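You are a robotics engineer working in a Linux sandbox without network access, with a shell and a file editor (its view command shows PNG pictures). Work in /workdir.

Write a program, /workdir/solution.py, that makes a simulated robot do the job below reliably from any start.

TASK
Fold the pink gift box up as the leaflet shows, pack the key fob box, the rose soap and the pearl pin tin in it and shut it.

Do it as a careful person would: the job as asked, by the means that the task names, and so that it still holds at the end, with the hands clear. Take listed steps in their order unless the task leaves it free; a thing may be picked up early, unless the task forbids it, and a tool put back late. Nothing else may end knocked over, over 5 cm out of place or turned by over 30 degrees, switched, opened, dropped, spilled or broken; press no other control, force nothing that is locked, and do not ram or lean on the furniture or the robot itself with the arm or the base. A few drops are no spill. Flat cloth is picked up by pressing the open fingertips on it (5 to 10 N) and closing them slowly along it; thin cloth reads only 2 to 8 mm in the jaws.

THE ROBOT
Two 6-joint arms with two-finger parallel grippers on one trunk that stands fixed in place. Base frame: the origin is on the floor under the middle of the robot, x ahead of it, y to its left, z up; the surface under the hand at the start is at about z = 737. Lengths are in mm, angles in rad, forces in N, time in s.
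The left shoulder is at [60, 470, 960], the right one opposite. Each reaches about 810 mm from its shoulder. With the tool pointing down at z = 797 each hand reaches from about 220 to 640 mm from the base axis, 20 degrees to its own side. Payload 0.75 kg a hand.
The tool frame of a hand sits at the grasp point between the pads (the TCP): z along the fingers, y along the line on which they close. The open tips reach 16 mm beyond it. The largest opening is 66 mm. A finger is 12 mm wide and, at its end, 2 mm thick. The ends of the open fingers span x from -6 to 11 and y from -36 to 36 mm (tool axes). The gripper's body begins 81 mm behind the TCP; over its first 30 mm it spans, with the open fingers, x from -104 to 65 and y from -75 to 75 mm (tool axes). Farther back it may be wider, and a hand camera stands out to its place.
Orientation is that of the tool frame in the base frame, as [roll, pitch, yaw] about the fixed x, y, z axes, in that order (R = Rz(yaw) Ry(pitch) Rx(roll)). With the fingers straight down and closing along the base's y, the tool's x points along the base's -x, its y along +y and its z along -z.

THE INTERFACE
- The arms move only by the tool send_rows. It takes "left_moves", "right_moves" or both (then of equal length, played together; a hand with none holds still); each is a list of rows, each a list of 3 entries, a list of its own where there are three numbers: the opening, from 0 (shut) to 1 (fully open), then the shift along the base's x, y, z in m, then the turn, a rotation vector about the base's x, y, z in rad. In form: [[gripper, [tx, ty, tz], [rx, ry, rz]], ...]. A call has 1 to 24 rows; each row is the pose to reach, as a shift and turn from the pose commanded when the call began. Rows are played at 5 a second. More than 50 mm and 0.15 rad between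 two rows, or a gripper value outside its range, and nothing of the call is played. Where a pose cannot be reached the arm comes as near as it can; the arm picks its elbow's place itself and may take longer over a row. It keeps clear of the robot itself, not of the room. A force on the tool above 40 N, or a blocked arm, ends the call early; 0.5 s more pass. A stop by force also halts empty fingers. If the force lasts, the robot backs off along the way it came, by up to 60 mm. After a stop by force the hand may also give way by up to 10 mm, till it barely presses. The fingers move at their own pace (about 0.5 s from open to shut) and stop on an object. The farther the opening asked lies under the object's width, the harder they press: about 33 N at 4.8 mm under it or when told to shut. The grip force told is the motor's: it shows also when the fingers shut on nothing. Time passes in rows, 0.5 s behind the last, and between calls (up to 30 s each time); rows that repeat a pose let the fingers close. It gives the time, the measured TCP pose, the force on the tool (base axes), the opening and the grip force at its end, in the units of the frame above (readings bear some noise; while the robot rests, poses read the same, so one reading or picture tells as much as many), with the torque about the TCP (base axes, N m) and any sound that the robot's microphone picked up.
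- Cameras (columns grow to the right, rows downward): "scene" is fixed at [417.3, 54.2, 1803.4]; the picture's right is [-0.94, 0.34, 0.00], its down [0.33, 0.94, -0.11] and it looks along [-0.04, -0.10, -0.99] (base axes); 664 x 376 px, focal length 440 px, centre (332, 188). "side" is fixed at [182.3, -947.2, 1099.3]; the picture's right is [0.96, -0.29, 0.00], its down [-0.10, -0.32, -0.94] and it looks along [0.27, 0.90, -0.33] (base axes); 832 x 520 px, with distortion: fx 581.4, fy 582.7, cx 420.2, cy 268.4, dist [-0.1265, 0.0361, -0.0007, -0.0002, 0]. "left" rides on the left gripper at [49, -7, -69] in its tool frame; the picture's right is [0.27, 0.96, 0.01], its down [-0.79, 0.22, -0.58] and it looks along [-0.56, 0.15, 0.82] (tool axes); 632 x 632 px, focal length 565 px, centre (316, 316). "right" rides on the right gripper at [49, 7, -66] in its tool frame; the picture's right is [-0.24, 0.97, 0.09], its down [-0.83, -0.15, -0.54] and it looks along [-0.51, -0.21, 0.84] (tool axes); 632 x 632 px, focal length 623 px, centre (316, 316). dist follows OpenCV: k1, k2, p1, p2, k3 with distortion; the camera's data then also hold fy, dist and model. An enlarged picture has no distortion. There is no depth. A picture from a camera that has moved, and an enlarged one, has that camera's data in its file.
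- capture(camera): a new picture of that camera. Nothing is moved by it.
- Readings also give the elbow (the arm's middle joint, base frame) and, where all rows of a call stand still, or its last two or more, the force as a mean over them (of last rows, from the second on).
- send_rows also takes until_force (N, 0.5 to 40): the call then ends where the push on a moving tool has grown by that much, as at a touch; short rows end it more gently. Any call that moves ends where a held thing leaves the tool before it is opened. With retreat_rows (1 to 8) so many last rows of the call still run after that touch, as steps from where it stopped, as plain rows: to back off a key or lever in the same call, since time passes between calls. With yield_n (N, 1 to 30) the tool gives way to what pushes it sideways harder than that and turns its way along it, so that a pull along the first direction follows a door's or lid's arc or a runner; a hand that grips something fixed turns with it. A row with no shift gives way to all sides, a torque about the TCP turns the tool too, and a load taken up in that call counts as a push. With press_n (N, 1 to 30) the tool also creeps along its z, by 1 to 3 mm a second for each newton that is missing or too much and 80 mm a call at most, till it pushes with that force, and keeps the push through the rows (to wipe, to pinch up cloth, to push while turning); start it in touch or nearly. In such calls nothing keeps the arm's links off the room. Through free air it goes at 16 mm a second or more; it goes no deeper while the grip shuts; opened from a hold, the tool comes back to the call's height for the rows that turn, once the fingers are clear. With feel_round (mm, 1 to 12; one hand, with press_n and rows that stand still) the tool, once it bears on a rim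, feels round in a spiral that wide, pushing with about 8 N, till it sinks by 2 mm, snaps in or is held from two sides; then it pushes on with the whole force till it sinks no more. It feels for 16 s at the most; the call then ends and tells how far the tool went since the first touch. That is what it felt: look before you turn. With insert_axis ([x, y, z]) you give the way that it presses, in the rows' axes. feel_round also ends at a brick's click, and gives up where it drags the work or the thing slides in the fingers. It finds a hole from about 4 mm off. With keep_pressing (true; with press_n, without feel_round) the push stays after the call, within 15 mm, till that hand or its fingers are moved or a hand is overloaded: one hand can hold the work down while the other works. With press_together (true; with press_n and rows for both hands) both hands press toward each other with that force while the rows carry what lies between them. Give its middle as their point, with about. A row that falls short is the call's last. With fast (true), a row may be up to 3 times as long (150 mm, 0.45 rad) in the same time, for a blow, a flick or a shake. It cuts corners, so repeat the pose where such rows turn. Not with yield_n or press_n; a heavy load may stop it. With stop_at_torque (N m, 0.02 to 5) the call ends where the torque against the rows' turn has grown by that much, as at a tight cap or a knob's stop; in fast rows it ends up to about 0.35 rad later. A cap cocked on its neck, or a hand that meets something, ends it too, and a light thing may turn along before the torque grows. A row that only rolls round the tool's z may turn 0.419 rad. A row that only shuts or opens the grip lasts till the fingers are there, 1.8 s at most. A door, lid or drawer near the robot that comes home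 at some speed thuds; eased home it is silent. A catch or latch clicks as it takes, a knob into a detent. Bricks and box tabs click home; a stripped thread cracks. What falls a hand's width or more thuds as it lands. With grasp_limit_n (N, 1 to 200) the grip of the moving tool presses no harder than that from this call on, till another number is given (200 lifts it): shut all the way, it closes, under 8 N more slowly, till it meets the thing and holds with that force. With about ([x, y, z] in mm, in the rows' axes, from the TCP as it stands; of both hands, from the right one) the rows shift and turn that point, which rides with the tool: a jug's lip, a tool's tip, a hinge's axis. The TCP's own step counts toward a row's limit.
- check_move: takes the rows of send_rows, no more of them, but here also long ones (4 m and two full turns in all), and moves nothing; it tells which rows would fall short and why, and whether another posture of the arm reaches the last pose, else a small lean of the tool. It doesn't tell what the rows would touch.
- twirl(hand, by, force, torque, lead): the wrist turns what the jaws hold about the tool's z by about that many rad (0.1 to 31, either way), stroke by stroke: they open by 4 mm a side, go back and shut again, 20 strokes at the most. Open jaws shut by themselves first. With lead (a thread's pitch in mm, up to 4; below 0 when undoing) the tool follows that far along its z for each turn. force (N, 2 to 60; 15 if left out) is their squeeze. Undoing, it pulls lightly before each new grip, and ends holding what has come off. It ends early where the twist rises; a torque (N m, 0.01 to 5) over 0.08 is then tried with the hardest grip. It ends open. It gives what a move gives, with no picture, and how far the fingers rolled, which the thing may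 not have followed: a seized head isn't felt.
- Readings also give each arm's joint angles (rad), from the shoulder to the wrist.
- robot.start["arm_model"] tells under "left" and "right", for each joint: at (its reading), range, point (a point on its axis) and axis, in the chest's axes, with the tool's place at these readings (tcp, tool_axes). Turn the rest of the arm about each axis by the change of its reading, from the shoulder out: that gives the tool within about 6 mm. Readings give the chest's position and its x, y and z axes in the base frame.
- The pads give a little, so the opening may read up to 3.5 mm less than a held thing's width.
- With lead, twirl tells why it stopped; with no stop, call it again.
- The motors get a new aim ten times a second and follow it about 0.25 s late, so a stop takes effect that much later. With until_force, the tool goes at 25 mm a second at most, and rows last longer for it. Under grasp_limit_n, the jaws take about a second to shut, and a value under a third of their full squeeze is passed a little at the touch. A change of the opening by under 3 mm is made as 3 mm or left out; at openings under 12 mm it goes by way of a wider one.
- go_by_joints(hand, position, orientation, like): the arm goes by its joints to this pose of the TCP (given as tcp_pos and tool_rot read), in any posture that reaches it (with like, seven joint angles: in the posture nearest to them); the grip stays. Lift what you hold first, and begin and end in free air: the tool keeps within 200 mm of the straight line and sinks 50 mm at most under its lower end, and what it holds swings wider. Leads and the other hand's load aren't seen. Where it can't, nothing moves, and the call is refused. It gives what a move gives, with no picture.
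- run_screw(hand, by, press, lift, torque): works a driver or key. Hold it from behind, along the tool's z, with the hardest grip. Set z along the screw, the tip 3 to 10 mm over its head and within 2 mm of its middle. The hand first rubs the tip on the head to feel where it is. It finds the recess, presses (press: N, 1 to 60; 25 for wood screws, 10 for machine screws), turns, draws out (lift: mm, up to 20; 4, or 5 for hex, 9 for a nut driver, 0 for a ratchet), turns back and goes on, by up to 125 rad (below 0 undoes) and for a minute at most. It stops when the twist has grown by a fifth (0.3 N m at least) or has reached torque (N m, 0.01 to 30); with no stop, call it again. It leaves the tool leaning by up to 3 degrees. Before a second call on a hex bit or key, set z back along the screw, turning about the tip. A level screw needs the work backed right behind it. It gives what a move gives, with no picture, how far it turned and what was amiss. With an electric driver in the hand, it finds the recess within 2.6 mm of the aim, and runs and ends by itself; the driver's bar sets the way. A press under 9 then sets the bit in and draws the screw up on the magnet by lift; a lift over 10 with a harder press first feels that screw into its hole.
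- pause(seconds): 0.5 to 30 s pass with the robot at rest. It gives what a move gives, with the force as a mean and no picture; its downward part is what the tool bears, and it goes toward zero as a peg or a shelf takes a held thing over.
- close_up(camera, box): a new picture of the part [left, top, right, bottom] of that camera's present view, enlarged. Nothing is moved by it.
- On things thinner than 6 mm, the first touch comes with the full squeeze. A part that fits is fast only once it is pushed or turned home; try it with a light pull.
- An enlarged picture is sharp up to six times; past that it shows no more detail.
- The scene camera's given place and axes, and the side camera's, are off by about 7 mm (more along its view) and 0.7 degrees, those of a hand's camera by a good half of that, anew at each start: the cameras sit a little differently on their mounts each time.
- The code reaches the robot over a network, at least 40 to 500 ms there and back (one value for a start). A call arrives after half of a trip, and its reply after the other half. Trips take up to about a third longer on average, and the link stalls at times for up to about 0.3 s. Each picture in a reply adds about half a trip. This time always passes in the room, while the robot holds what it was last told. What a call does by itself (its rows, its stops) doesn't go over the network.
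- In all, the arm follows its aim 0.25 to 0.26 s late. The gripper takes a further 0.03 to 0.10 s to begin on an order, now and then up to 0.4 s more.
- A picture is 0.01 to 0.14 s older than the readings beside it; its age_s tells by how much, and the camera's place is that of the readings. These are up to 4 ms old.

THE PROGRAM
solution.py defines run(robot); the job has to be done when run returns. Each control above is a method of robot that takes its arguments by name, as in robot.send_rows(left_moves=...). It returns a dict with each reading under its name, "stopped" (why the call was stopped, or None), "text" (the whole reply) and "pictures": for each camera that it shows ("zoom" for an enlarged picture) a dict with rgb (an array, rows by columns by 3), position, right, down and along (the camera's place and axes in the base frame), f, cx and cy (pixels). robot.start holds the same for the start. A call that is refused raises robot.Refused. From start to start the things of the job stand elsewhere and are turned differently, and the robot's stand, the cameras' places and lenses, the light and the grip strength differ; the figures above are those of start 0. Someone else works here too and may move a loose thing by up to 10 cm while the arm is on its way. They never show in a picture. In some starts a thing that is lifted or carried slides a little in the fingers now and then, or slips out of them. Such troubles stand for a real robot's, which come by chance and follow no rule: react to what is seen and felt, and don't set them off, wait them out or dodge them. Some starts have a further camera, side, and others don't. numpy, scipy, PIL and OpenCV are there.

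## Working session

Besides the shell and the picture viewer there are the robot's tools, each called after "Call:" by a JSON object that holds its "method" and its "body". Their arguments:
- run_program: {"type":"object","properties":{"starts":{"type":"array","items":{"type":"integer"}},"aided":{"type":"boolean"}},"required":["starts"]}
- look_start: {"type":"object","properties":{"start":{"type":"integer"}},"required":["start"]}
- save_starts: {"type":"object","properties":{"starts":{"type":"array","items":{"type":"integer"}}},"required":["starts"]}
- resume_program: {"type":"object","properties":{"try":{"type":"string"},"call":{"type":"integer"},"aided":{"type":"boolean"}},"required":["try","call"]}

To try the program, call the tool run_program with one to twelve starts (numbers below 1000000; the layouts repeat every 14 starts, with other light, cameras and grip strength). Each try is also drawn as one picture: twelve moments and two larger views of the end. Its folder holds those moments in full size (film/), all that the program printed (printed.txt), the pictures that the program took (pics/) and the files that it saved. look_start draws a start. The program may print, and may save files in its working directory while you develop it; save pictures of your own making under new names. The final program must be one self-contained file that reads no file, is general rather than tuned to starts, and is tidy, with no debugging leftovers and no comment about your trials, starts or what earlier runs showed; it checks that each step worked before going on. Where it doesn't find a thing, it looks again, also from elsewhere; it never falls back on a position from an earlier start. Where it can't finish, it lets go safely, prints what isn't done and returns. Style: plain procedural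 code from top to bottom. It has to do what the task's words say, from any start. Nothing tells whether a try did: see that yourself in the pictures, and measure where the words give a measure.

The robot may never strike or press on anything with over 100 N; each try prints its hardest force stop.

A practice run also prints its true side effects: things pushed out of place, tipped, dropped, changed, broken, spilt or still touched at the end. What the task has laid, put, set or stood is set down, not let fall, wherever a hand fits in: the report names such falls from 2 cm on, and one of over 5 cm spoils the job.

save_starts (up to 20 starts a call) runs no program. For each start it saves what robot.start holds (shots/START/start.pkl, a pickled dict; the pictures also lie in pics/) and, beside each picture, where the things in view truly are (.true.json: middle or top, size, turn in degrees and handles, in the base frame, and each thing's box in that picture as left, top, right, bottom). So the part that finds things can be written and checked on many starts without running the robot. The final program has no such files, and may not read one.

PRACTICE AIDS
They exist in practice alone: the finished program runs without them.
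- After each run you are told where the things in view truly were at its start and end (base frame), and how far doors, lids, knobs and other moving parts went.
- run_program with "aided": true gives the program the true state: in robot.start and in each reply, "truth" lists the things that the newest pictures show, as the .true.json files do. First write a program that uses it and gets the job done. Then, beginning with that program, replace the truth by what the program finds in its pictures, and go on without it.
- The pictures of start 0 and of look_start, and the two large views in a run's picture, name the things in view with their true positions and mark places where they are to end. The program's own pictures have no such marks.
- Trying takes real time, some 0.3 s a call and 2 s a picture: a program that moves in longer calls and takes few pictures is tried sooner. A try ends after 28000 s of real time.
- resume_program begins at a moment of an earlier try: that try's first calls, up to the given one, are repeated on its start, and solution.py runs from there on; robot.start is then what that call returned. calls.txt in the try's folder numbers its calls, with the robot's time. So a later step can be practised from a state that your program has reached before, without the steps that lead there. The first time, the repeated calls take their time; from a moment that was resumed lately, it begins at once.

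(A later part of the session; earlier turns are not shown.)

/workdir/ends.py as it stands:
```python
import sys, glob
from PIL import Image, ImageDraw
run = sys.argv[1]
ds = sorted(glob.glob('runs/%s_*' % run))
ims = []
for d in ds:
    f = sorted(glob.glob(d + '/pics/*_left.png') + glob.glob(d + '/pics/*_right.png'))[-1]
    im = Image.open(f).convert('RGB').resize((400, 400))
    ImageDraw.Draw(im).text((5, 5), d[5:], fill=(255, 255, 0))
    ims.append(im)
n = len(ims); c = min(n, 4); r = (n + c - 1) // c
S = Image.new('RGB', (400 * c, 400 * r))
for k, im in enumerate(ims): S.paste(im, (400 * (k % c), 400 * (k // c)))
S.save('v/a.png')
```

Call:
{"method": "run_program", "body": {"starts": [812345,812346,812347,812348,812349,812350,812351,812352,812353,812354,812355,812356]}}

```text
start 812345: the program ran to its end; ended at 1068 s after 525 calls; force stops 0; side effects: none; picture: runs/118_start812345/film.png
truly, at the start (base frame, mm): pink gift box middle [404.0, -90.0, 733.0], turned 17.0 degrees; key fob box middle [476.0, 358.0, 741.0], turned -176.0 degrees; pink gift box inside top [404.0, -88.0, 735.0], turned 17.0 degrees; rose soap middle [387.0, 352.0, 742.0], turned -89.0 degrees; pearl pin tin middle [265.0, 401.0, 741.0], turned 35.0 degrees; pink gift box left back ear middle [264.0, -21.0, 733.0], turned to 0.0 degrees (shut 90.0, open 0.0); pink gift box back wall middle [372.0, 13.0, 733.0], turned to -0.0 degrees (shut 90.0, open 0.0); pink gift box left side middle [296.0, -124.0, 733.0], turned to -0.0 degrees (shut 90.0, open 0.0); pink gift box left lid wing middle [242.0, 84.0, 733.0], turned to 0.0 degrees (shut 90.0, open 0.0); pink gift box lid flap middle [311.0, 205.0, 733.0], turned to 0.0 degrees (shut 90.0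, open 0.0); pink gift box lid middle [341.0, 112.0, 733.0], turned to 0.0 degrees (shut 90.0, open 0.0); pink gift box right lid wing middle [438.0, 146.0, 733.0], turned to 0.0 degrees (shut 90.0, open 0.0); pink gift box right back ear middle [480.0, 47.0, 733.0], turned to 0.0 degrees (shut 90.0, open 0.0); pink gift box left front ear middle [329.0, -226.0, 733.0], turned to -0.0 degrees (shut 90.0, open 0.0); pink gift box right side middle [512.0, -56.0, 733.0], turned to -0.0 degrees (shut 90.0, open 0.0); pink gift box front wall middle [437.0, -193.0, 733.0], turned to -0.0 degrees (shut 90.0, open 0.0)
truly, at the end (base frame, mm): pink gift box middle [350.0, 12.0, 733.0], turned 0.0 degrees; key fob box middle [383.0, 21.0, 744.0], turned 91.0 degrees; pink gift box inside top [350.0, 14.0, 735.0], turned 0.0 degrees; rose soap middle [316.0, -10.0, 745.0], turned 1.0 degrees; pearl pin tin middle [317.0, 56.0, 744.0], turned -35.0 degrees; grey plug middle [340.0, -465.0, 738.0], turned 1.0 degrees
truly, parts that move: pink gift box left back ear turns from 90 (shut) to 0 (open) degrees: 0 at the start, -40.7 to 154.6 on the way, 89.5 at the end; pink gift box back wall turns from 90 (shut) to 0 (open) degrees: -0 at the start, -4.5 to 90.5 on the way, 88.5 at the end; pink gift box left side turns from 90 (shut) to 0 (open) degrees: -0 at the start, -0 to 152.8 on the way, 89.5 at the end; pink gift box left lid wing turns from 90 (shut) to 0 (open) degrees: 0 at the start, 0 to 150.8 on the way, 88 at the end; pink gift box lid flap turns from 90 (shut) to 0 (open) degrees: 0 at the start, -19.5 to 118.2 on the way, 86.9 at the end; pink gift box lid turns from 90 (shut) to 0 (open) degrees: 0 at the start, -4.9 to 93.1 on the way, 93.1 at the end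; pink gift box right lid wing turns from 90 (shut) to 0 (open) degrees: 0 at the start, -0.1 to 153.8 on the way, 88.4 at the end; pink gift box right back ear turns from 90 (shut) to 0 (open) degrees: 0 at the start, -53 to 155.8 on the way, 89.5 at the end
The box is folded, packed and shut.

start 812346: the program ran to its end; ended at 988 s after 507 calls; force stops 0; side effects: none; picture: runs/118_start812346/film.png
truly, at the start (base frame, mm): pink gift box middle [401.0, -68.0, 739.0], turned 150.0 degrees; key fob box middle [507.0, 230.0, 747.0], turned -21.0 degrees; pink gift box inside top [400.0, -70.0, 740.0], turned 150.0 degrees; rose soap middle [295.0, 312.0, 747.0], turned 125.0 degrees; pearl pin tin middle [400.0, 308.0, 746.0], turned 67.0 degrees; pink gift box right side middle [303.0, -12.0, 739.0], turned to -0.0 degrees (shut 90.0, open 0.0); pink gift box back wall middle [347.0, -162.0, 739.0], turned to -0.0 degrees (shut 90.0, open 0.0); pink gift box right back ear middle [250.0, -105.0, 739.0], turned to 0.0 degrees (shut 90.0, open 0.0); pink gift box front wall middle [455.0, 26.0, 739.0], turned to -0.0 degrees (shut 90.0, open 0.0); pink gift box right front ear middle [357.0, 81.0, 739.0], turned to -0.0 degrees (shut 90.0, open 0.0); pink gift box left side middle [499.0, -125.0, 739.0], turned to -0.0 degrees (shut 90.0, open 0.0); pink gift box left back ear middle [446.0, -218.0, 739.0], turned to 0.0 degrees (shut 90.0, open 0.0); pink gift box wall top middle [470.0, 51.0, 739.0], turned to -0.0 degrees (shut 90.0, open 0.0); pink gift box lid middle [296.0, -252.0, 739.0], turned to 0.0 degrees (shut 90.0, open 0.0); pink gift box right lid wing middle [206.0, -204.0, 739.0], turned to 0.0 degrees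 (shut 90.0, open 0.0); pink gift box inner wall middle [485.0, 77.0, 739.0], turned to -0.0 degrees (shut 90.0, open 0.0)
truly, at the end (base frame, mm): pink gift box middle [362.0, 10.0, 739.0], turned -180.0 degrees; key fob box middle [396.0, 9.0, 750.0], turned -90.0 degrees; pink gift box inside top [362.0, 9.0, 740.0], turned -180.0 degrees; rose soap middle [335.0, 35.0, 750.0], turned -180.0 degrees; pearl pin tin middle [332.0, -27.0, 749.0], turned 78.0 degrees; grey plug middle [221.0, -563.0, 743.0], turned -6.0 degrees
truly, parts that move: pink gift box right side turns from 90 (shut) to 0 (open) degrees: -0 at the start, -0 to 152.4 on the way, 89.3 at the end; pink gift box back wall turns from 90 (shut) to 0 (open) degrees: -0 at the start, -1.9 to 90.5 on the way, 89.2 at the end; pink gift box right back ear turns from 90 (shut) to 0 (open) degrees: 0 at the start, -38.5 to 155.9 on the way, 89.6 at the end; pink gift box front wall turns from 90 (shut) to 0 (open) degrees: -0 at the start, -2.7 to 90.6 on the way, 89.7 at the end; pink gift box right front ear turns from 90 (shut) to 0 (open) degrees: -0 at the start, -40.1 to 157.7 on the way, 89.6 at the end; pink gift box left side turns from 90 (shut) to 0 (open) degrees: -0 at the start, -0 to 162.2 on the way, 89.3 at the end; pink gift box left back ear turns from 90 (shut) to 0 (open) degrees: 0 at the start, -72.8 to 155.4 on the way, 89.6 at the end; pink gift box wall top turns from 90 (shut) to 0 (open) degrees: -0 at the start, -0.1 to 80.3 on the way, 75.6 at the end
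The box is folded, packed and shut.

start 812347: the program ran to its end; ended at 1157 s after 520 calls; force stops 0; side effects: none; picture: runs/118_start812347/film.png
truly, at the start (base frame, mm): pink gift box middle [351.0, -132.0, 734.0], turned -169.0 degrees; key fob box middle [556.0, 201.0, 742.0], turned -82.0 degrees; pink gift box inside top [352.0, -133.0, 736.0], turned -169.0 degrees; rose soap middle [275.0, 159.0, 743.0], turned -108.0 degrees; pearl pin tin middle [547.0, -18.0, 743.0], turned -163.0 degrees; pink gift box inner wall middle [320.0, 33.0, 734.0], turned to -0.0 degrees (shut 90.0, open 0.0); pink gift box wall top middle [325.0, 4.0, 734.0], turned to -0.0 degrees (shut 90.0, open 0.0); pink gift box front wall middle [331.0, -25.0, 734.0], turned to -0.0 degrees (shut 90.0, open 0.0); pink gift box left front ear middle [442.0, -5.0, 734.0], turned to -0.0 degrees (shut 90.0, open 0.0); pink gift box right front ear middle [220.0, -48.0, 734.0], turned to -0.0 degrees (shut 90.0, open 0.0); pink gift box right side middle [240.0, -153.0, 734.0], turned to -0.0 degrees (shut 90.0, open 0.0); pink gift box right back ear middle [261.0, -259.0, 734.0], turned to 0.0 degrees (shut 90.0, open 0.0); pink gift box back wall middle [372.0, -238.0, 734.0], turned to -0.0 degrees (shut 90.0, open 0.0); pink gift box left side middle [462.0, -110.0, 734.0], turned to -0.0 degrees (shut 90.0, open 0.0); pink gift box left back ear middle [483.0, -216.0, 734.0], turned to 0.0 degrees (shut 90.0, open 0.0); pink gift box right lid wing middle [291.0, -362.0, 734.0], turned to 0.0 degrees (shut 90.0, open 0.0)
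truly, at the end (base frame, mm): pink gift box middle [354.0, 16.0, 734.0], turned -180.0 degrees; key fob box middle [387.0, 16.0, 745.0], turned -90.0 degrees; pink gift box inside top [354.0, 14.0, 736.0], turned -180.0 degrees; rose soap middle [319.0, 41.0, 746.0], turned -1.0 degrees; pearl pin tin middle [320.0, -20.0, 746.0], turned -153.0 degrees; grey plug middle [253.0, -655.0, 739.0], turned -7.0 degrees
truly, parts that move: pink gift box inner wall turns from 90 (shut) to 0 (open) degrees: -0 at the start, -0 to 131.9 on the way, 103.3 at the end; pink gift box wall top turns from 90 (shut) to 0 (open) degrees: -0 at the start, -0.1 to 80.2 on the way, 75.7 at the end; pink gift box front wall turns from 90 (shut) to 0 (open) degrees: -0 at the start, -2.9 to 90.6 on the way, 89.7 at the end; pink gift box left front ear turns from 90 (shut) to 0 (open) degrees: -0 at the start, -71.9 to 157 on the way, 89.6 at the end; pink gift box right front ear turns from 90 (shut) to 0 (open) degrees: -0 at the start, -36.1 to 156.4 on the way, 89.6 at the end; pink gift box right side turns from 90 (shut) to 0 (open) degrees: -0 at the start, -0 to 151.6 on the way, 89.8 at the end; pink gift box right back ear turns from 90 (shut) to 0 (open) degrees: 0 at the start, -35.8 to 157.6 on the way, 89.5 at the end; pink gift box back wall turns from 90 (shut) to 0 (open) degrees: -0 at the start, -2.2 to 90.5 on the way, 87.6 at the end
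The box is folded, packed and shut.

start 812348: the program ran to its end; ended at 971 s after 485 calls; force stops 0; side effects: none; picture: runs/118_start812348/film.png
truly, at the start (base frame, mm): pink gift box middle [404.0, -80.0, 742.0], turned -169.0 degrees; key fob box middle [408.0, 305.0, 751.0], turned -142.0 degrees; pink gift box inside top [404.0, -82.0, 744.0], turned -169.0 degrees; rose soap middle [515.0, 251.0, 750.0], turned 94.0 degrees; pearl pin tin middle [687.0, 258.0, 750.0], turned 76.0 degrees; pink gift box inner wall middle [371.0, 84.0, 742.0], turned to -0.0 degrees (shut 90.0, open 0.0); pink gift box wall top middle [377.0, 55.0, 742.0], turned to -0.0 degrees (shut 90.0, open 0.0); pink gift box right front ear middle [272.0, 3.0, 742.0], turned to -0.0 degrees (shut 90.0, open 0.0); pink gift box front wall middle [382.0, 26.0, 742.0], turned to -0.0 degrees (shut 90.0, open 0.0); pink gift box right side middle [293.0, -103.0, 742.0], turned to 0.0 degrees (shut 90.0, open 0.0); pink gift box left front ear middle [493.0, 47.0, 742.0], turned to -0.0 degrees (shut 90.0, open 0.0); pink gift box right back ear middle [314.0, -208.0, 742.0], turned to 0.0 degrees (shut 90.0, open 0.0); pink gift box back wall middle [425.0, -187.0, 742.0], turned to -0.0 degrees (shut 90.0, open 0.0); pink gift box left side middle [515.0, -58.0, 742.0], turned to -0.0 degrees (shut 90.0, open 0.0); pink gift box left back ear middle [536.0, -164.0, 742.0], turned to 0.0 degrees (shut 90.0, open 0.0); pink gift box right lid wing middle [346.0, -311.0, 742.0], turned to 0.0 degrees (shut 90.0, open 0.0)
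truly, at the end (base frame, mm): pink gift box middle [365.0, 14.0, 742.0], turned -180.0 degrees; key fob box middle [397.0, 10.0, 754.0], turned -89.0 degrees; pink gift box inside top [365.0, 12.0, 744.0], turned -180.0 degrees; rose soap middle [332.0, 40.0, 753.0], turned -180.0 degrees; pearl pin tin middle [334.0, -21.0, 753.0], turned 8.0 degrees; grey plug middle [341.0, -560.0, 747.0], turned -7.0 degrees
truly, parts that move: pink gift box inner wall turns from 90 (shut) to 0 (open) degrees: -0 at the start, -0 to 131.8 on the way, 101.8 at the end; pink gift box wall top turns from 90 (shut) to 0 (open) degrees: -0 at the start, -0.1 to 79.7 on the way, 77.2 at the end; pink gift box right front ear turns from 90 (shut) to 0 (open) degrees: -0 at the start, -40.1 to 159.5 on the way, 89.6 at the end; pink gift box front wall turns from 90 (shut) to 0 (open) degrees: -0 at the start, -2.1 to 90.6 on the way, 89.6 at the end; pink gift box right side turns from 90 (shut) to 0 (open) degrees: 0 at the start, 0 to 152.6 on the way, 89.4 at the end; pink gift box left front ear turns from 90 (shut) to 0 (open) degrees: -0 at the start, -63.9 to 155.2 on the way, 89.6 at the end; pink gift box right back ear turns from 90 (shut) to 0 (open) degrees: 0 at the start, -40.4 to 157.3 on the way, 90.1 at the end; pink gift box back wall turns from 90 (shut) to 0 (open) degrees: -0 at the start, -2 to 90.5 on the way, 89 at the end
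The box is folded, packed and shut.

start 812349: the program ran to its end; ended at 1030 s after 510 calls; force stops 0; side effects: none; picture: runs/118_start812349/film.png
truly, at the start (base frame, mm): pink gift box middle [465.0, -59.0, 737.0], turned -176.0 degrees; key fob box middle [577.0, 200.0, 745.0], turned 102.0 degrees; pink gift box inside top [466.0, -60.0, 738.0], turned -176.0 degrees; rose soap middle [476.0, 221.0, 745.0], turned 178.0 degrees; pearl pin tin middle [267.0, 47.0, 745.0], turned -42.0 degrees; pink gift box inner wall middle [455.0, 109.0, 737.0], turned to -0.0 degrees (shut 90.0, open 0.0); pink gift box wall top middle [457.0, 79.0, 737.0], turned to -0.0 degrees (shut 90.0, open 0.0); pink gift box front wall middle [459.0, 49.0, 737.0], turned to -0.0 degrees (shut 90.0, open 0.0); pink gift box right front ear middle [346.0, 42.0, 737.0], turned to -0.0 degrees (shut 90.0, open 0.0); pink gift box left front ear middle [572.0, 56.0, 737.0], turned to -0.0 degrees (shut 90.0, open 0.0); pink gift box right side middle [353.0, -66.0, 737.0], turned to -0.0 degrees (shut 90.0, open 0.0); pink gift box right back ear middle [359.0, -173.0, 737.0], turned to 0.0 degrees (shut 90.0, open 0.0); pink gift box right lid wing middle [376.0, -279.0, 737.0], turned to 0.0 degrees (shut 90.0, open 0.0); pink gift box back wall middle [472.0, -167.0, 737.0], turned to -0.0 degrees (shut 90.0, open 0.0); pink gift box left side middle [578.0, -52.0, 737.0], turned to -0.0 degrees (shut 90.0, open 0.0); pink gift box lid middle [479.0, -270.0, 737.0], turned to 0.0 degrees (shut 90.0, open 0.0)
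truly, at the end (base frame, mm): pink gift box middle [341.0, 23.0, 737.0], turned -179.0 degrees; key fob box middle [376.0, 26.0, 748.0], turned 92.0 degrees; pink gift box inside top [341.0, 21.0, 738.0], turned -179.0 degrees; rose soap middle [310.0, 47.0, 748.0], turned -179.0 degrees; pearl pin tin middle [311.0, -17.0, 748.0], turned -132.0 degrees; grey plug middle [384.0, -682.0, 741.0], turned 6.0 degrees
truly, parts that move: pink gift box inner wall turns from 90 (shut) to 0 (open) degrees: -0 at the start, -0 to 131.5 on the way, 102.4 at the end; pink gift box wall top turns from 90 (shut) to 0 (open) degrees: -0 at the start, -0.1 to 80.3 on the way, 76.6 at the end; pink gift box front wall turns from 90 (shut) to 0 (open) degrees: -0 at the start, -4.1 to 90.6 on the way, 89.6 at the end; pink gift box right front ear turns from 90 (shut) to 0 (open) degrees: -0 at the start, -50.6 to 155.6 on the way, 89.6 at the end; pink gift box left front ear turns from 90 (shut) to 0 (open) degrees: -0 at the start, -72.7 to 156.8 on the way, 89.6 at the end; pink gift box right side turns from 90 (shut) to 0 (open) degrees: -0 at the start, -0 to 155.7 on the way, 89.3 at the end; pink gift box right back ear turns from 90 (shut) to 0 (open) degrees: 0 at the start, -50.9 to 152.3 on the way, 89.5 at the end; pink gift box right lid wing turns from 90 (shut) to 0 (open) degrees: 0 at the start, 0 to 152.1 on the way, 88 at the end
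The box is folded, packed and shut.

start 812350: the program ran to its end; ended at 997 s after 527 calls; force stops 0; side effects: none; picture: runs/118_start812350/film.png
truly, at the start (base frame, mm): pink gift box middle [371.0, -136.0, 738.0], turned 165.0 degrees; key fob box middle [333.0, 129.0, 747.0], turned -150.0 degrees; pink gift box inside top [371.0, -138.0, 740.0], turned 165.0 degrees; rose soap middle [408.0, 252.0, 747.0], turned 127.0 degrees; pearl pin tin middle [434.0, 153.0, 746.0], turned -42.0 degrees; pink gift box right front ear middle [290.0, -3.0, 738.0], turned to -0.0 degrees (shut 90.0, open 0.0); pink gift box inner wall middle [415.0, 26.0, 738.0], turned to -0.0 degrees (shut 90.0, open 0.0); pink gift box right side middle [262.0, -106.0, 738.0], turned to -0.0 degrees (shut 90.0, open 0.0); pink gift box wall top middle [407.0, -3.0, 738.0], turned to -0.0 degrees (shut 90.0, open 0.0); pink gift box front wall middle [399.0, -31.0, 738.0], turned to -0.0 degrees (shut 90.0, open 0.0); pink gift box right back ear middle [234.0, -210.0, 738.0], turned to 0.0 degrees (shut 90.0, open 0.0); pink gift box back wall middle [343.0, -240.0, 738.0], turned to -0.0 degrees (shut 90.0, open 0.0); pink gift box left front ear middle [508.0, -62.0, 738.0], turned to -0.0 degrees (shut 90.0, open 0.0); pink gift box left side middle [480.0, -166.0, 738.0], turned to -0.0 degrees (shut 90.0, open 0.0); pink gift box right lid wing middle [216.0, -316.0, 738.0], turned to 0.0 degrees (shut 90.0, open 0.0); pink gift box left back ear middle [452.0, -269.0, 738.0], turned to 0.0 degrees (shut 90.0, open 0.0)
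truly, at the end (base frame, mm): pink gift box middle [350.0, 10.0, 738.0], turned -177.0 degrees; key fob box middle [385.0, 7.0, 750.0], turned -88.0 degrees; pink gift box inside top [350.0, 8.0, 740.0], turned -177.0 degrees; rose soap middle [316.0, 34.0, 750.0], turned -178.0 degrees; pearl pin tin middle [320.0, -27.0, 749.0], turned -61.0 degrees; grey plug middle [363.0, -670.0, 743.0], turned -1.0 degrees
truly, parts that move: pink gift box right front ear turns from 90 (shut) to 0 (open) degrees: -0 at the start, -44.3 to 158.4 on the way, 89.6 at the end; pink gift box inner wall turns from 90 (shut) to 0 (open) degrees: -0 at the start, -0 to 132 on the way, 102 at the end; pink gift box right side turns from 90 (shut) to 0 (open) degrees: -0 at the start, -0 to 153.8 on the way, 89.3 at the end; pink gift box wall top turns from 90 (shut) to 0 (open) degrees: -0 at the start, -0.1 to 79.8 on the way, 77.1 at the end; pink gift box front wall turns from 90 (shut) to 0 (open) degrees: -0 at the start, -2.5 to 90.6 on the way, 89.6 at the end; pink gift box right back ear turns from 90 (shut) to 0 (open) degrees: 0 at the start, -44.1 to 154 on the way, 89.7 at the end; pink gift box back wall turns from 90 (shut) to 0 (open) degrees: -0 at the start, -1.9 to 90.5 on the way, 90.1 at the end; pink gift box left front ear turns from 90 (shut) to 0 (open) degrees: -0 at the start, -53.7 to 155.5 on the way, 89.6 at the end
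The box is folded, packed and shut.

start 812351: the program ran to its end; ended at 1121 s after 576 calls; force stops 0; side effects: none; picture: runs/118_start812351/film.png
truly, at the start (base frame, mm): pink gift box middle [478.0, -113.0, 735.0], turned 180.0 degrees; key fob box middle [354.0, 151.0, 743.0], turned 136.0 degrees; pink gift box inside top [478.0, -115.0, 737.0], turned 180.0 degrees; rose soap middle [444.0, 217.0, 743.0], turned -172.0 degrees; pearl pin tin middle [528.0, 192.0, 744.0], turned 138.0 degrees; pink gift box right side middle [365.0, -113.0, 735.0], turned to -0.0 degrees (shut 90.0, open 0.0); pink gift box right front ear middle [365.0, -5.0, 735.0], turned to -0.0 degrees (shut 90.0, open 0.0); pink gift box right back ear middle [364.0, -220.0, 735.0], turned to 0.0 degrees (shut 90.0, open 0.0); pink gift box front wall middle [478.0, -5.0, 735.0], turned to -0.0 degrees (shut 90.0, open 0.0); pink gift box wall top middle [478.0, 25.0, 735.0], turned to -0.0 degrees (shut 90.0, open 0.0); pink gift box inner wall middle [478.0, 55.0, 735.0], turned to -0.0 degrees (shut 90.0, open 0.0); pink gift box back wall middle [477.0, -221.0, 735.0], turned to -0.0 degrees (shut 90.0, open 0.0); pink gift box right lid wing middle [375.0, -327.0, 735.0], turned to 0.0 degrees (shut 90.0, open 0.0); pink gift box left side middle [591.0, -113.0, 735.0], turned to -0.0 degrees (shut 90.0, open 0.0); pink gift box left front ear middle [591.0, -6.0, 735.0], turned to -0.0 degrees (shut 90.0, open 0.0); pink gift box lid middle [477.0, -324.0, 735.0], turned to 0.0 degrees (shut 90.0, open 0.0)
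truly, at the end (base frame, mm): pink gift box middle [358.0, 22.0, 735.0], turned -179.0 degrees; key fob box middle [392.0, 22.0, 746.0], turned -89.0 degrees; pink gift box inside top [358.0, 20.0, 737.0], turned -179.0 degrees; rose soap middle [328.0, 48.0, 746.0], turned -179.0 degrees; pearl pin tin middle [326.0, -13.0, 747.0], turned 109.0 degrees; grey plug middle [445.0, -679.0, 740.0], turned 4.0 degrees
truly, parts that move: pink gift box right side turns from 90 (shut) to 0 (open) degrees: -0 at the start, -0 to 158.8 on the way, 89.6 at the end; pink gift box right front ear turns from 90 (shut) to 0 (open) degrees: -0 at the start, -60.4 to 160.3 on the way, 89.6 at the end; pink gift box right back ear turns from 90 (shut) to 0 (open) degrees: 0 at the start, -60.7 to 158.8 on the way, 89.5 at the end; pink gift box front wall turns from 90 (shut) to 0 (open) degrees: -0 at the start, -4.5 to 90.6 on the way, 89.6 at the end; pink gift box wall top turns from 90 (shut) to 0 (open) degrees: -0 at the start, -0.1 to 80.2 on the way, 75.9 at the end; pink gift box inner wall turns from 90 (shut) to 0 (open) degrees: -0 at the start, -0 to 131.9 on the way, 103.1 at the end; pink gift box back wall turns from 90 (shut) to 0 (open) degrees: -0 at the start, -1.9 to 90.5 on the way, 87.9 at the end; pink gift box right lid wing turns from 90 (shut) to 0 (open) degrees: 0 at the start, 0 to 154.9 on the way, 89.1 at the end
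The box is folded, packed and shut.

start 812352: the program ran to its end; ended at 1132 s after 497 calls; force stops 0; side effects: none; picture: runs/118_start812352/film.png
truly, at the start (base frame, mm): pink gift box middle [387.0, -42.0, 735.0], turned 152.0 degrees; key fob box middle [602.0, 343.0, 743.0], turned -88.0 degrees; pink gift box inside top [386.0, -44.0, 736.0], turned 152.0 degrees; rose soap middle [484.0, 272.0, 743.0], turned 171.0 degrees; pearl pin tin middle [412.0, 308.0, 742.0], turned 148.0 degrees; pink gift box right side middle [288.0, 11.0, 735.0], turned to -0.0 degrees (shut 90.0, open 0.0); pink gift box inner wall middle [467.0, 106.0, 735.0], turned to -0.0 degrees (shut 90.0, open 0.0); pink gift box right back ear middle [237.0, -83.0, 735.0], turned to 0.0 degrees (shut 90.0, open 0.0); pink gift box back wall middle [336.0, -137.0, 735.0], turned to -0.0 degrees (shut 90.0, open 0.0); pink gift box wall top middle [453.0, 80.0, 735.0], turned to -0.0 degrees (shut 90.0, open 0.0); pink gift box right front ear middle [339.0, 106.0, 735.0], turned to -0.0 degrees (shut 90.0, open 0.0); pink gift box front wall middle [439.0, 53.0, 735.0], turned to -0.0 degrees (shut 90.0, open 0.0); pink gift box right lid wing middle [195.0, -183.0, 735.0], turned to 0.0 degrees (shut 90.0, open 0.0); pink gift box lid middle [287.0, -228.0, 735.0], turned to 0.0 degrees (shut 90.0, open 0.0); pink gift box left side middle [487.0, -96.0, 735.0], turned to -0.0 degrees (shut 90.0, open 0.0); pink gift box left back ear middle [436.0, -190.0, 735.0], turned to 0.0 degrees (shut 90.0, open 0.0)
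truly, at the end (base frame, mm): pink gift box middle [366.0, 11.0, 735.0], turned 180.0 degrees; key fob box middle [398.0, 9.0, 746.0], turned -91.0 degrees; pink gift box inside top [366.0, 9.0, 736.0], turned 180.0 degrees; rose soap middle [337.0, 37.0, 746.0], turned 179.0 degrees; pearl pin tin middle [332.0, -33.0, 745.0], turned 177.0 degrees
truly, parts that move: pink gift box right side turns from 90 (shut) to 0 (open) degrees: -0 at the start, -0 to 153.6 on the way, 89.4 at the end; pink gift box inner wall turns from 90 (shut) to 0 (open) degrees: -0 at the start, -0 to 130.6 on the way, 101.1 at the end; pink gift box right back ear turns from 90 (shut) to 0 (open) degrees: 0 at the start, -44.7 to 156 on the way, 89.4 at the end; pink gift box back wall turns from 90 (shut) to 0 (open) degrees: -0 at the start, -2 to 90.5 on the way, 87.5 at the end; pink gift box wall top turns from 90 (shut) to 0 (open) degrees: -0 at the start, -0.1 to 81.3 on the way, 78 at the end; pink gift box right front ear turns from 90 (shut) to 0 (open) degrees: -0 at the start, -44.3 to 156.8 on the way, 89.6 at the end; pink gift box front wall turns from 90 (shut) to 0 (open) degrees: -0 at the start, -2.6 to 90.6 on the way, 89.6 at the end; pink gift box right lid wing turns from 90 (shut) to 0 (open) degrees: 0 at the start, 0 to 150.7 on the way, 88 at the end
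The box is folded, packed and shut.

start 812353: the program ran to its end; ended at 971 s after 510 calls; force stops 0; side effects: none; picture: runs/118_start812353/film.png
truly, at the start (base frame, mm): pink gift box middle [395.0, -35.0, 739.0], turned 170.0 degrees; key fob box middle [388.0, 256.0, 747.0], turned -134.0 degrees; pink gift box inside top [395.0, -37.0, 741.0], turned 170.0 degrees; rose soap middle [569.0, 128.0, 747.0], turned -1.0 degrees; pearl pin tin middle [581.0, 265.0, 748.0], turned -14.0 degrees; pink gift box right side middle [284.0, -17.0, 739.0], turned to -0.0 degrees (shut 90.0, open 0.0); pink gift box right back ear middle [266.0, -123.0, 739.0], turned to 0.0 degrees (shut 90.0, open 0.0); pink gift box back wall middle [377.0, -142.0, 739.0], turned to -0.0 degrees (shut 90.0, open 0.0); pink gift box right front ear middle [302.0, 89.0, 739.0], turned to -0.0 degrees (shut 90.0, open 0.0); pink gift box right lid wing middle [259.0, -230.0, 739.0], turned to 0.0 degrees (shut 90.0, open 0.0); pink gift box front wall middle [414.0, 71.0, 739.0], turned to -0.0 degrees (shut 90.0, open 0.0); pink gift box lid middle [360.0, -244.0, 739.0], turned to 0.0 degrees (shut 90.0, open 0.0); pink gift box wall top middle [419.0, 101.0, 739.0], turned to -0.0 degrees (shut 90.0, open 0.0); pink gift box left side middle [507.0, -54.0, 739.0], turned to -0.0 degrees (shut 90.0, open 0.0); pink gift box left back ear middle [489.0, -160.0, 739.0], turned to 0.0 degrees (shut 90.0, open 0.0); pink gift box inner wall middle [423.0, 130.0, 739.0], turned to -0.0 degrees (shut 90.0, open 0.0)
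truly, at the end (base frame, mm): pink gift box middle [361.0, 12.0, 739.0], turned 179.0 degrees; key fob box middle [396.0, 6.0, 750.0], turned -91.0 degrees; pink gift box inside top [361.0, 10.0, 741.0], turned 179.0 degrees; rose soap middle [333.0, 38.0, 750.0], turned -1.0 degrees; pearl pin tin middle [329.0, -20.0, 751.0], turned -45.0 degrees; grey plug middle [332.0, -579.0, 744.0], turned -7.0 degrees
truly, parts that move: pink gift box right side turns from 90 (shut) to 0 (open) degrees: -0 at the start, -0 to 152.9 on the way, 89.3 at the end; pink gift box right back ear turns from 90 (shut) to 0 (open) degrees: 0 at the start, -41.9 to 154.3 on the way, 89.5 at the end; pink gift box back wall turns from 90 (shut) to 0 (open) degrees: -0 at the start, -1.9 to 90.6 on the way, 89 at the end; pink gift box right front ear turns from 90 (shut) to 0 (open) degrees: -0 at the start, -41.6 to 158 on the way, 89.6 at the end; pink gift box right lid wing turns from 90 (shut) to 0 (open) degrees: 0 at the start, 0 to 150.9 on the way, 88 at the end; pink gift box front wall turns from 90 (shut) to 0 (open) degrees: -0 at the start, -2 to 90.6 on the way, 89.6 at the end; pink gift box lid turns from 90 (shut) to 0 (open) degrees: 0 at the start, -6.4 to 91.2 on the way, 91.2 at the end; pink gift box wall top turns from 90 (shut) to 0 (open) degrees: -0 at the start, -0.1 to 80.2 on the way, 76.1 at the end
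The box is folded, packed and shut.

start 812354: the program ran to its end; ended at 1038 s after 470 calls; force stops 0; side effects: none; picture: runs/118_start812354/film.png
truly, at the start (base frame, mm): pink gift box middle [395.0, -13.0, 735.0], turned -179.0 degrees; key fob box middle [404.0, 385.0, 743.0], turned 174.0 degrees; pink gift box inside top [395.0, -15.0, 737.0], turned -179.0 degrees; rose soap middle [523.0, 276.0, 743.0], turned -164.0 degrees; pearl pin tin middle [252.0, 241.0, 743.0], turned 58.0 degrees; pink gift box right side middle [282.0, -16.0, 735.0], turned to -0.0 degrees (shut 90.0, open 0.0); pink gift box front wall middle [393.0, 95.0, 735.0], turned to -0.0 degrees (shut 90.0, open 0.0); pink gift box back wall middle [397.0, -121.0, 735.0], turned to -0.0 degrees (shut 90.0, open 0.0); pink gift box right front ear middle [280.0, 92.0, 735.0], turned to -0.0 degrees (shut 90.0, open 0.0); pink gift box right back ear middle [284.0, -123.0, 735.0], turned to 0.0 degrees (shut 90.0, open 0.0); pink gift box wall top middle [392.0, 125.0, 735.0], turned to -0.0 degrees (shut 90.0, open 0.0); pink gift box left side middle [508.0, -11.0, 735.0], turned to -0.0 degrees (shut 90.0, open 0.0); pink gift box inner wall middle [391.0, 154.0, 735.0], turned to -0.0 degrees (shut 90.0, open 0.0); pink gift box left front ear middle [506.0, 97.0, 735.0], turned to -0.0 degrees (shut 90.0, open 0.0); pink gift box left back ear middle [510.0, -118.0, 735.0], turned to 0.0 degrees (shut 90.0, open 0.0); pink gift box lid middle [399.0, -224.0, 735.0], turned to 0.0 degrees (shut 90.0, open 0.0)
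truly, at the end (base frame, mm): pink gift box middle [355.0, 17.0, 735.0], turned -179.0 degrees; key fob box middle [389.0, 20.0, 746.0], turned 91.0 degrees; pink gift box inside top [355.0, 16.0, 737.0], turned -179.0 degrees; rose soap middle [321.0, 42.0, 746.0], turned -179.0 degrees; pearl pin tin middle [322.0, -25.0, 746.0], turned 148.0 degrees; grey plug middle [339.0, -504.0, 740.0], turned 1.0 degrees
truly, parts that move: pink gift box right side turns from 90 (shut) to 0 (open) degrees: -0 at the start, -0 to 156.6 on the way, 89.3 at the end; pink gift box front wall turns from 90 (shut) to 0 (open) degrees: -0 at the start, -2.6 to 90.6 on the way, 89.7 at the end; pink gift box back wall turns from 90 (shut) to 0 (open) degrees: -0 at the start, -1.5 to 90.5 on the way, 89.4 at the end; pink gift box right front ear turns from 90 (shut) to 0 (open) degrees: -0 at the start, -54.3 to 157.6 on the way, 89.6 at the end; pink gift box right back ear turns from 90 (shut) to 0 (open) degrees: 0 at the start, -54.6 to 157.7 on the way, 89.6 at the end; pink gift box wall top turns from 90 (shut) to 0 (open) degrees: -0 at the start, -0 to 80.2 on the way, 75.6 at the end; pink gift box left side turns from 90 (shut) to 0 (open) degrees: -0 at the start, -0 to 157.1 on the way, 89.6 at the end; pink gift box inner wall turns from 90 (shut) to 0 (open) degrees: -0 at the start, -0 to 131.6 on the way, 103.4 at the end
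The box is folded, packed and shut.

start 812355: the program ran to its end; ended at 1223 s after 553 calls; force stops 0; side effects: none; picture: runs/118_start812355/film.png
truly, at the start (base frame, mm): pink gift box middle [409.0, -80.0, 735.0], turned 147.0 degrees; key fob box middle [277.0, 271.0, 743.0], turned 112.0 degrees; pink gift box inside top [409.0, -82.0, 736.0], turned 147.0 degrees; rose soap middle [412.0, 236.0, 743.0], turned -78.0 degrees; pearl pin tin middle [502.0, 215.0, 743.0], turned 73.0 degrees; pink gift box right side middle [314.0, -19.0, 735.0], turned to -0.0 degrees (shut 90.0, open 0.0); pink gift box right front ear middle [373.0, 71.0, 735.0], turned to -0.0 degrees (shut 90.0, open 0.0); pink gift box right back ear middle [256.0, -109.0, 735.0], turned to 0.0 degrees (shut 90.0, open 0.0); pink gift box front wall middle [468.0, 11.0, 735.0], turned to -0.0 degrees (shut 90.0, open 0.0); pink gift box back wall middle [351.0, -171.0, 735.0], turned to -0.0 degrees (shut 90.0, open 0.0); pink gift box wall top middle [485.0, 36.0, 735.0], turned to -0.0 degrees (shut 90.0, open 0.0); pink gift box inner wall middle [500.0, 60.0, 735.0], turned to -0.0 degrees (shut 90.0, open 0.0); pink gift box left side middle [504.0, -142.0, 735.0], turned to -0.0 degrees (shut 90.0, open 0.0); pink gift box left front ear middle [563.0, -51.0, 735.0], turned to -0.0 degrees (shut 90.0, open 0.0); pink gift box right lid wing middle [207.0, -205.0, 735.0], turned to 0.0 degrees (shut 90.0, open 0.0); pink gift box left back ear middle [446.0, -232.0, 735.0], turned to 0.0 degrees (shut 90.0, open 0.0)
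truly, at the end (base frame, mm): pink gift box middle [358.0, 7.0, 735.0], turned -178.0 degrees; key fob box middle [392.0, 8.0, 746.0], turned 91.0 degrees; pink gift box inside top [358.0, 5.0, 736.0], turned -178.0 degrees; rose soap middle [328.0, 32.0, 746.0], turned 2.0 degrees; pearl pin tin middle [329.0, -30.0, 746.0], turned 45.0 degrees; grey plug middle [321.0, -551.0, 739.0], turned -2.0 degrees
truly, parts that move: pink gift box right side turns from 90 (shut) to 0 (open) degrees: -0 at the start, -0 to 152.1 on the way, 89.8 at the end; pink gift box right front ear turns from 90 (shut) to 0 (open) degrees: -0 at the start, -37.7 to 156.8 on the way, 89.6 at the end; pink gift box right back ear turns from 90 (shut) to 0 (open) degrees: 0 at the start, -38.1 to 154.3 on the way, 89.5 at the end; pink gift box front wall turns from 90 (shut) to 0 (open) degrees: -0 at the start, -5.4 to 90.6 on the way, 89.8 at the end; pink gift box back wall turns from 90 (shut) to 0 (open) degrees: -0 at the start, -2 to 90.5 on the way, 87.7 at the end; pink gift box wall top turns from 90 (shut) to 0 (open) degrees: -0 at the start, -4.9 to 79.6 on the way, 72.1 at the end; pink gift box inner wall turns from 90 (shut) to 0 (open) degrees: -0 at the start, -0 to 134.8 on the way, 106.7 at the end; pink gift box left side turns from 90 (shut) to 0 (open) degrees: -0 at the start, -0 to 155.5 on the way, 89.8 at the end
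The box is folded, packed and shut.

start 812356: the program ran to its end; ended at 1031 s after 526 calls; force stops 0; side effects: none; picture: runs/118_start812356/film.png
truly, at the start (base frame, mm): pink gift box middle [419.0, -78.0, 734.0], turned 160.0 degrees; key fob box middle [519.0, 208.0, 742.0], turned 58.0 degrees; pink gift box inside top [419.0, -79.0, 736.0], turned 160.0 degrees; rose soap middle [421.0, 330.0, 742.0], turned 118.0 degrees; pearl pin tin middle [294.0, 162.0, 742.0], turned 143.0 degrees; pink gift box right side middle [313.0, -40.0, 734.0], turned to -0.0 degrees (shut 90.0, open 0.0); pink gift box right front ear middle [349.0, 61.0, 734.0], turned to -0.0 degrees (shut 90.0, open 0.0); pink gift box front wall middle [456.0, 24.0, 734.0], turned to -0.0 degrees (shut 90.0, open 0.0); pink gift box right back ear middle [277.0, -141.0, 734.0], turned to 0.0 degrees (shut 90.0, open 0.0); pink gift box wall top middle [466.0, 52.0, 734.0], turned to -0.0 degrees (shut 90.0, open 0.0); pink gift box back wall middle [383.0, -180.0, 734.0], turned to -0.0 degrees (shut 90.0, open 0.0); pink gift box inner wall middle [475.0, 80.0, 734.0], turned to -0.0 degrees (shut 90.0, open 0.0); pink gift box left side middle [526.0, -116.0, 734.0], turned to -0.0 degrees (shut 90.0, open 0.0); pink gift box left front ear middle [562.0, -14.0, 734.0], turned to -0.0 degrees (shut 90.0, open 0.0); pink gift box left back ear middle [490.0, -217.0, 734.0], turned to 0.0 degrees (shut 90.0, open 0.0); pink gift box right lid wing middle [251.0, -246.0, 734.0], turned to 0.0 degrees (shut 90.0, open 0.0)
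truly, at the end (base frame, mm): pink gift box middle [359.0, 22.0, 734.0], turned -178.0 degrees; key fob box middle [392.0, 21.0, 745.0], turned 92.0 degrees; pink gift box inside top [359.0, 20.0, 736.0], turned -178.0 degrees; rose soap middle [326.0, 46.0, 745.0], turned -179.0 degrees; pearl pin tin middle [328.0, -11.0, 745.0], turned -156.0 degrees; grey plug middle [460.0, -582.0, 739.0], turned 5.0 degrees
truly, parts that move: pink gift box right side turns from 90 (shut) to 0 (open) degrees: -0 at the start, -0 to 152.5 on the way, 89.4 at the end; pink gift box right front ear turns from 90 (shut) to 0 (open) degrees: -0 at the start, -40.4 to 158.8 on the way, 89.6 at the end; pink gift box front wall turns from 90 (shut) to 0 (open) degrees: -0 at the start, -2.8 to 90.6 on the way, 89.6 at the end; pink gift box right back ear turns from 90 (shut) to 0 (open) degrees: 0 at the start, -40.4 to 158.5 on the way, 89.8 at the end; pink gift box wall top turns from 90 (shut) to 0 (open) degrees: -0 at the start, -0.1 to 79.5 on the way, 76.4 at the end; pink gift box back wall turns from 90 (shut) to 0 (open) degrees: -0 at the start, -2 to 90.5 on the way, 90.3 at the end; pink gift box inner wall turns from 90 (shut) to 0 (open) degrees: -0 at the start, -0 to 131.4 on the way, 102.6 at the end; pink gift box left side turns from 90 (shut) to 0 (open) degrees: -0 at the start, -0 to 158 on the way, 89.3 at the end
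The box is folded, packed and shut.
```

```bash
cd /workdir && cp solution.py final_118.py && cp -r src src_bak_118 && python3 ends.py 118; cmp solution.py runs/118_start812356/solution.py && echo same; cat runs/118_*/printed.txt | sort | uniq -c; grep -n "print(" solution.py; python3 -m pyflakes solution.py 2>&1 | head -5
```

```text
same
     12 The box is folded, packed and shut.
1897:            print('Withdrawing the %s hand: %s' % (h, trouble))
1907:            print('Could not %s: %s' % (label, trouble))
1922:            print('Not done: ' + '; '.join(step[0] for step in STEPS[number:]))
1924:    print('The box is folded, packed and shut.')
python3.13: No module named pyflakes
```

View /workdir/v/a.png

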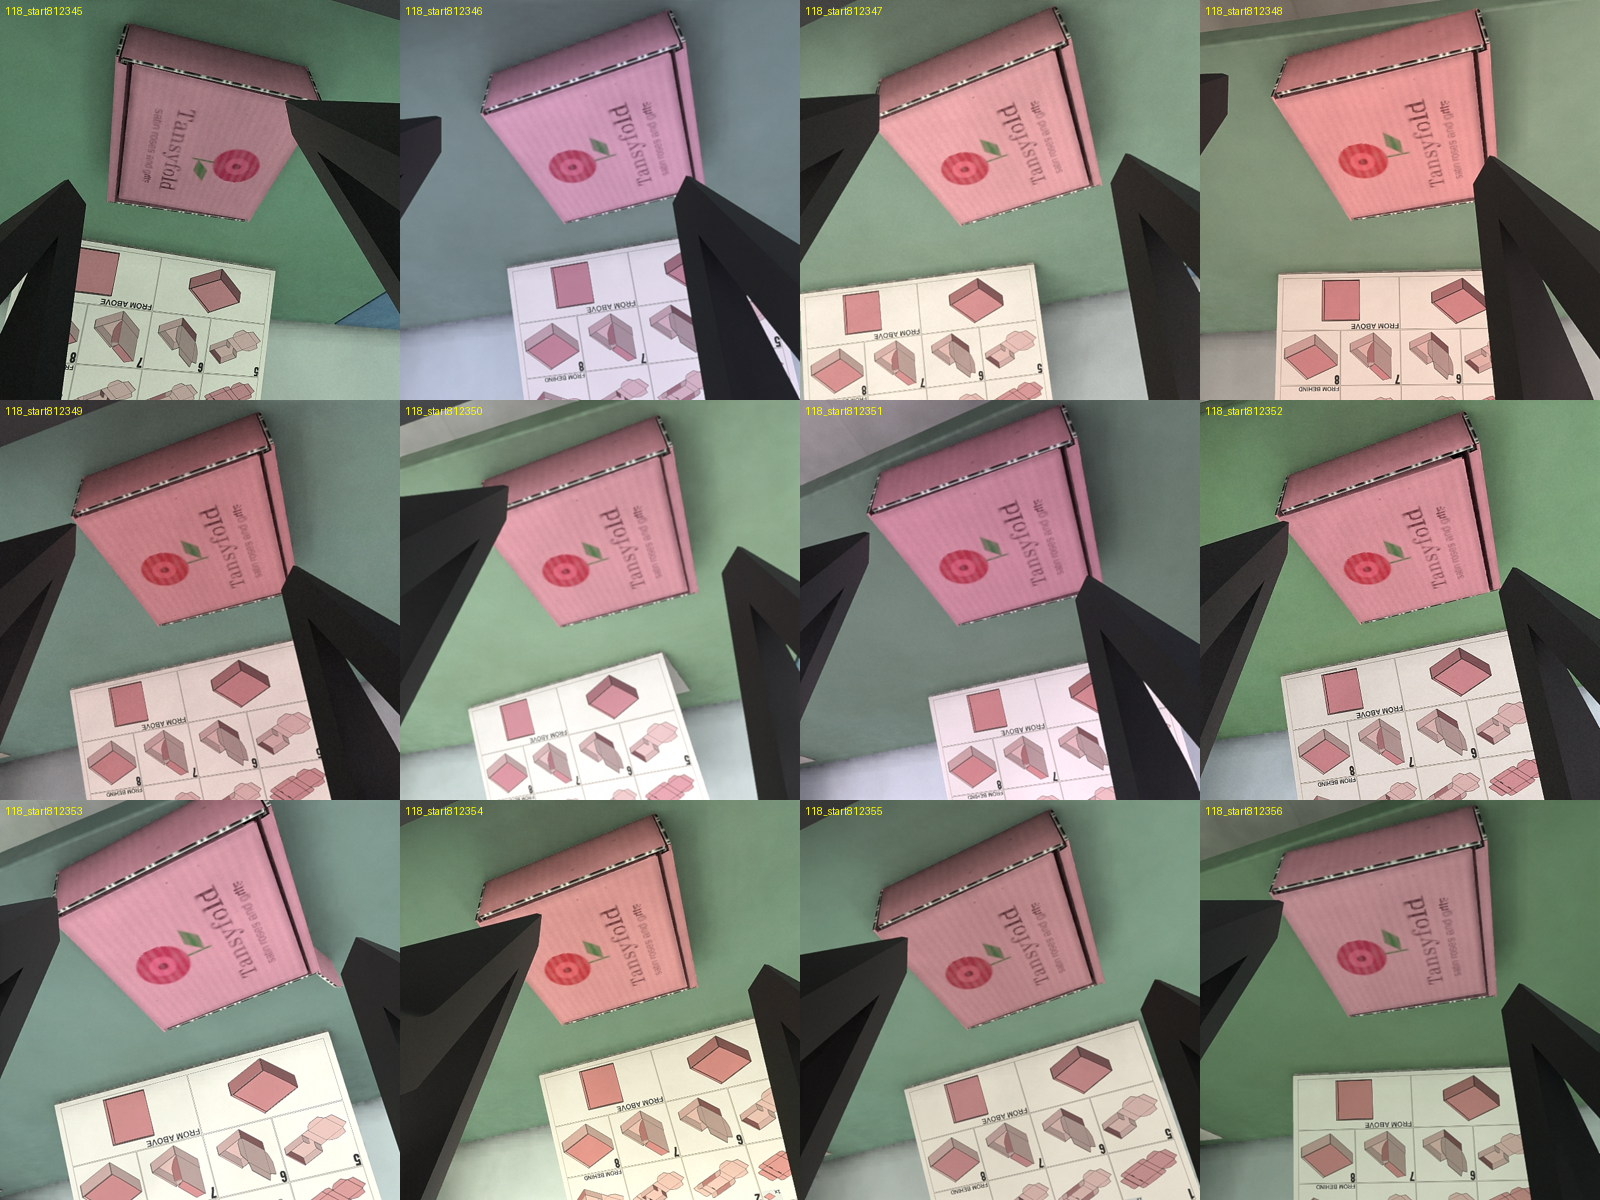

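```bash
cd /workdir && ls runs/118_start812353/film; ls runs/118_start812353/pics/*.png | xargs -n1 basename | tr '\n' ' '
```

```text
00_0s.png
01_37s.png
02_70s.png
03_103s.png
04_153s.png
05_218s.png
06_343s.png
07_477s.png
08_622s.png
09_730s.png
10_853s.png
11_971s.png
000_left.png 000_right.png 000_scene.png 000_side.png 004_scene.png 005_zoom.png 007_left.png 010_left.png 012_left.png 016_left.png 019_left.png 024_right.png 028_right.png 031_right.png 035_right.png 037_right.png 041_zoom.png 042_scene.png 043_zoom.png 044_scene.png 045_zoom.png 046_scene.png 047_zoom.png 048_zoom.png 049_zoom.png 050_zoom.png 051_zoom.png 058_zoom.png 068_zoom.png 069_zoom.png 075_zoom.png 121_zoom.png 127_zoom.png 132_zoom.png 169_zoom.png 170_zoom.png 176_zoom.png 181_zoom.png 218_zoom.png 219_zoom.png 225_zoom.png 230_zoom.png 251_zoom.png 257_zoom.png 278_zoom.png 279_zoom.png 284_zoom.png 316_zoom.png 336_zoom.png 365_zoom.png 372_zoom.png 388_zoom.png 396_zoom.png 411_zoom.png 426_zoom.png 435_zoom.png 442_zoom.png 446_zoom.png 447_zoom.png 449_left.png 452_left.png 456_zoom.png 463_zoom.png 464_zoom.png 465_zoom.png 466_zoom.png 467_scene.png 469_left.png 472_left.png 483_zoom.png 484_zoom.png 486_left.png 489_left.png 494_zoom.png 501_zoom.png 502_zoom.png 503_zoom.png 504_zoom.png 506_left.png 509_left.png 514_zoom.png 523_zoom.png 524_zoom.png 525_zoom.png 547_zoom.png 560_left.png 
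```

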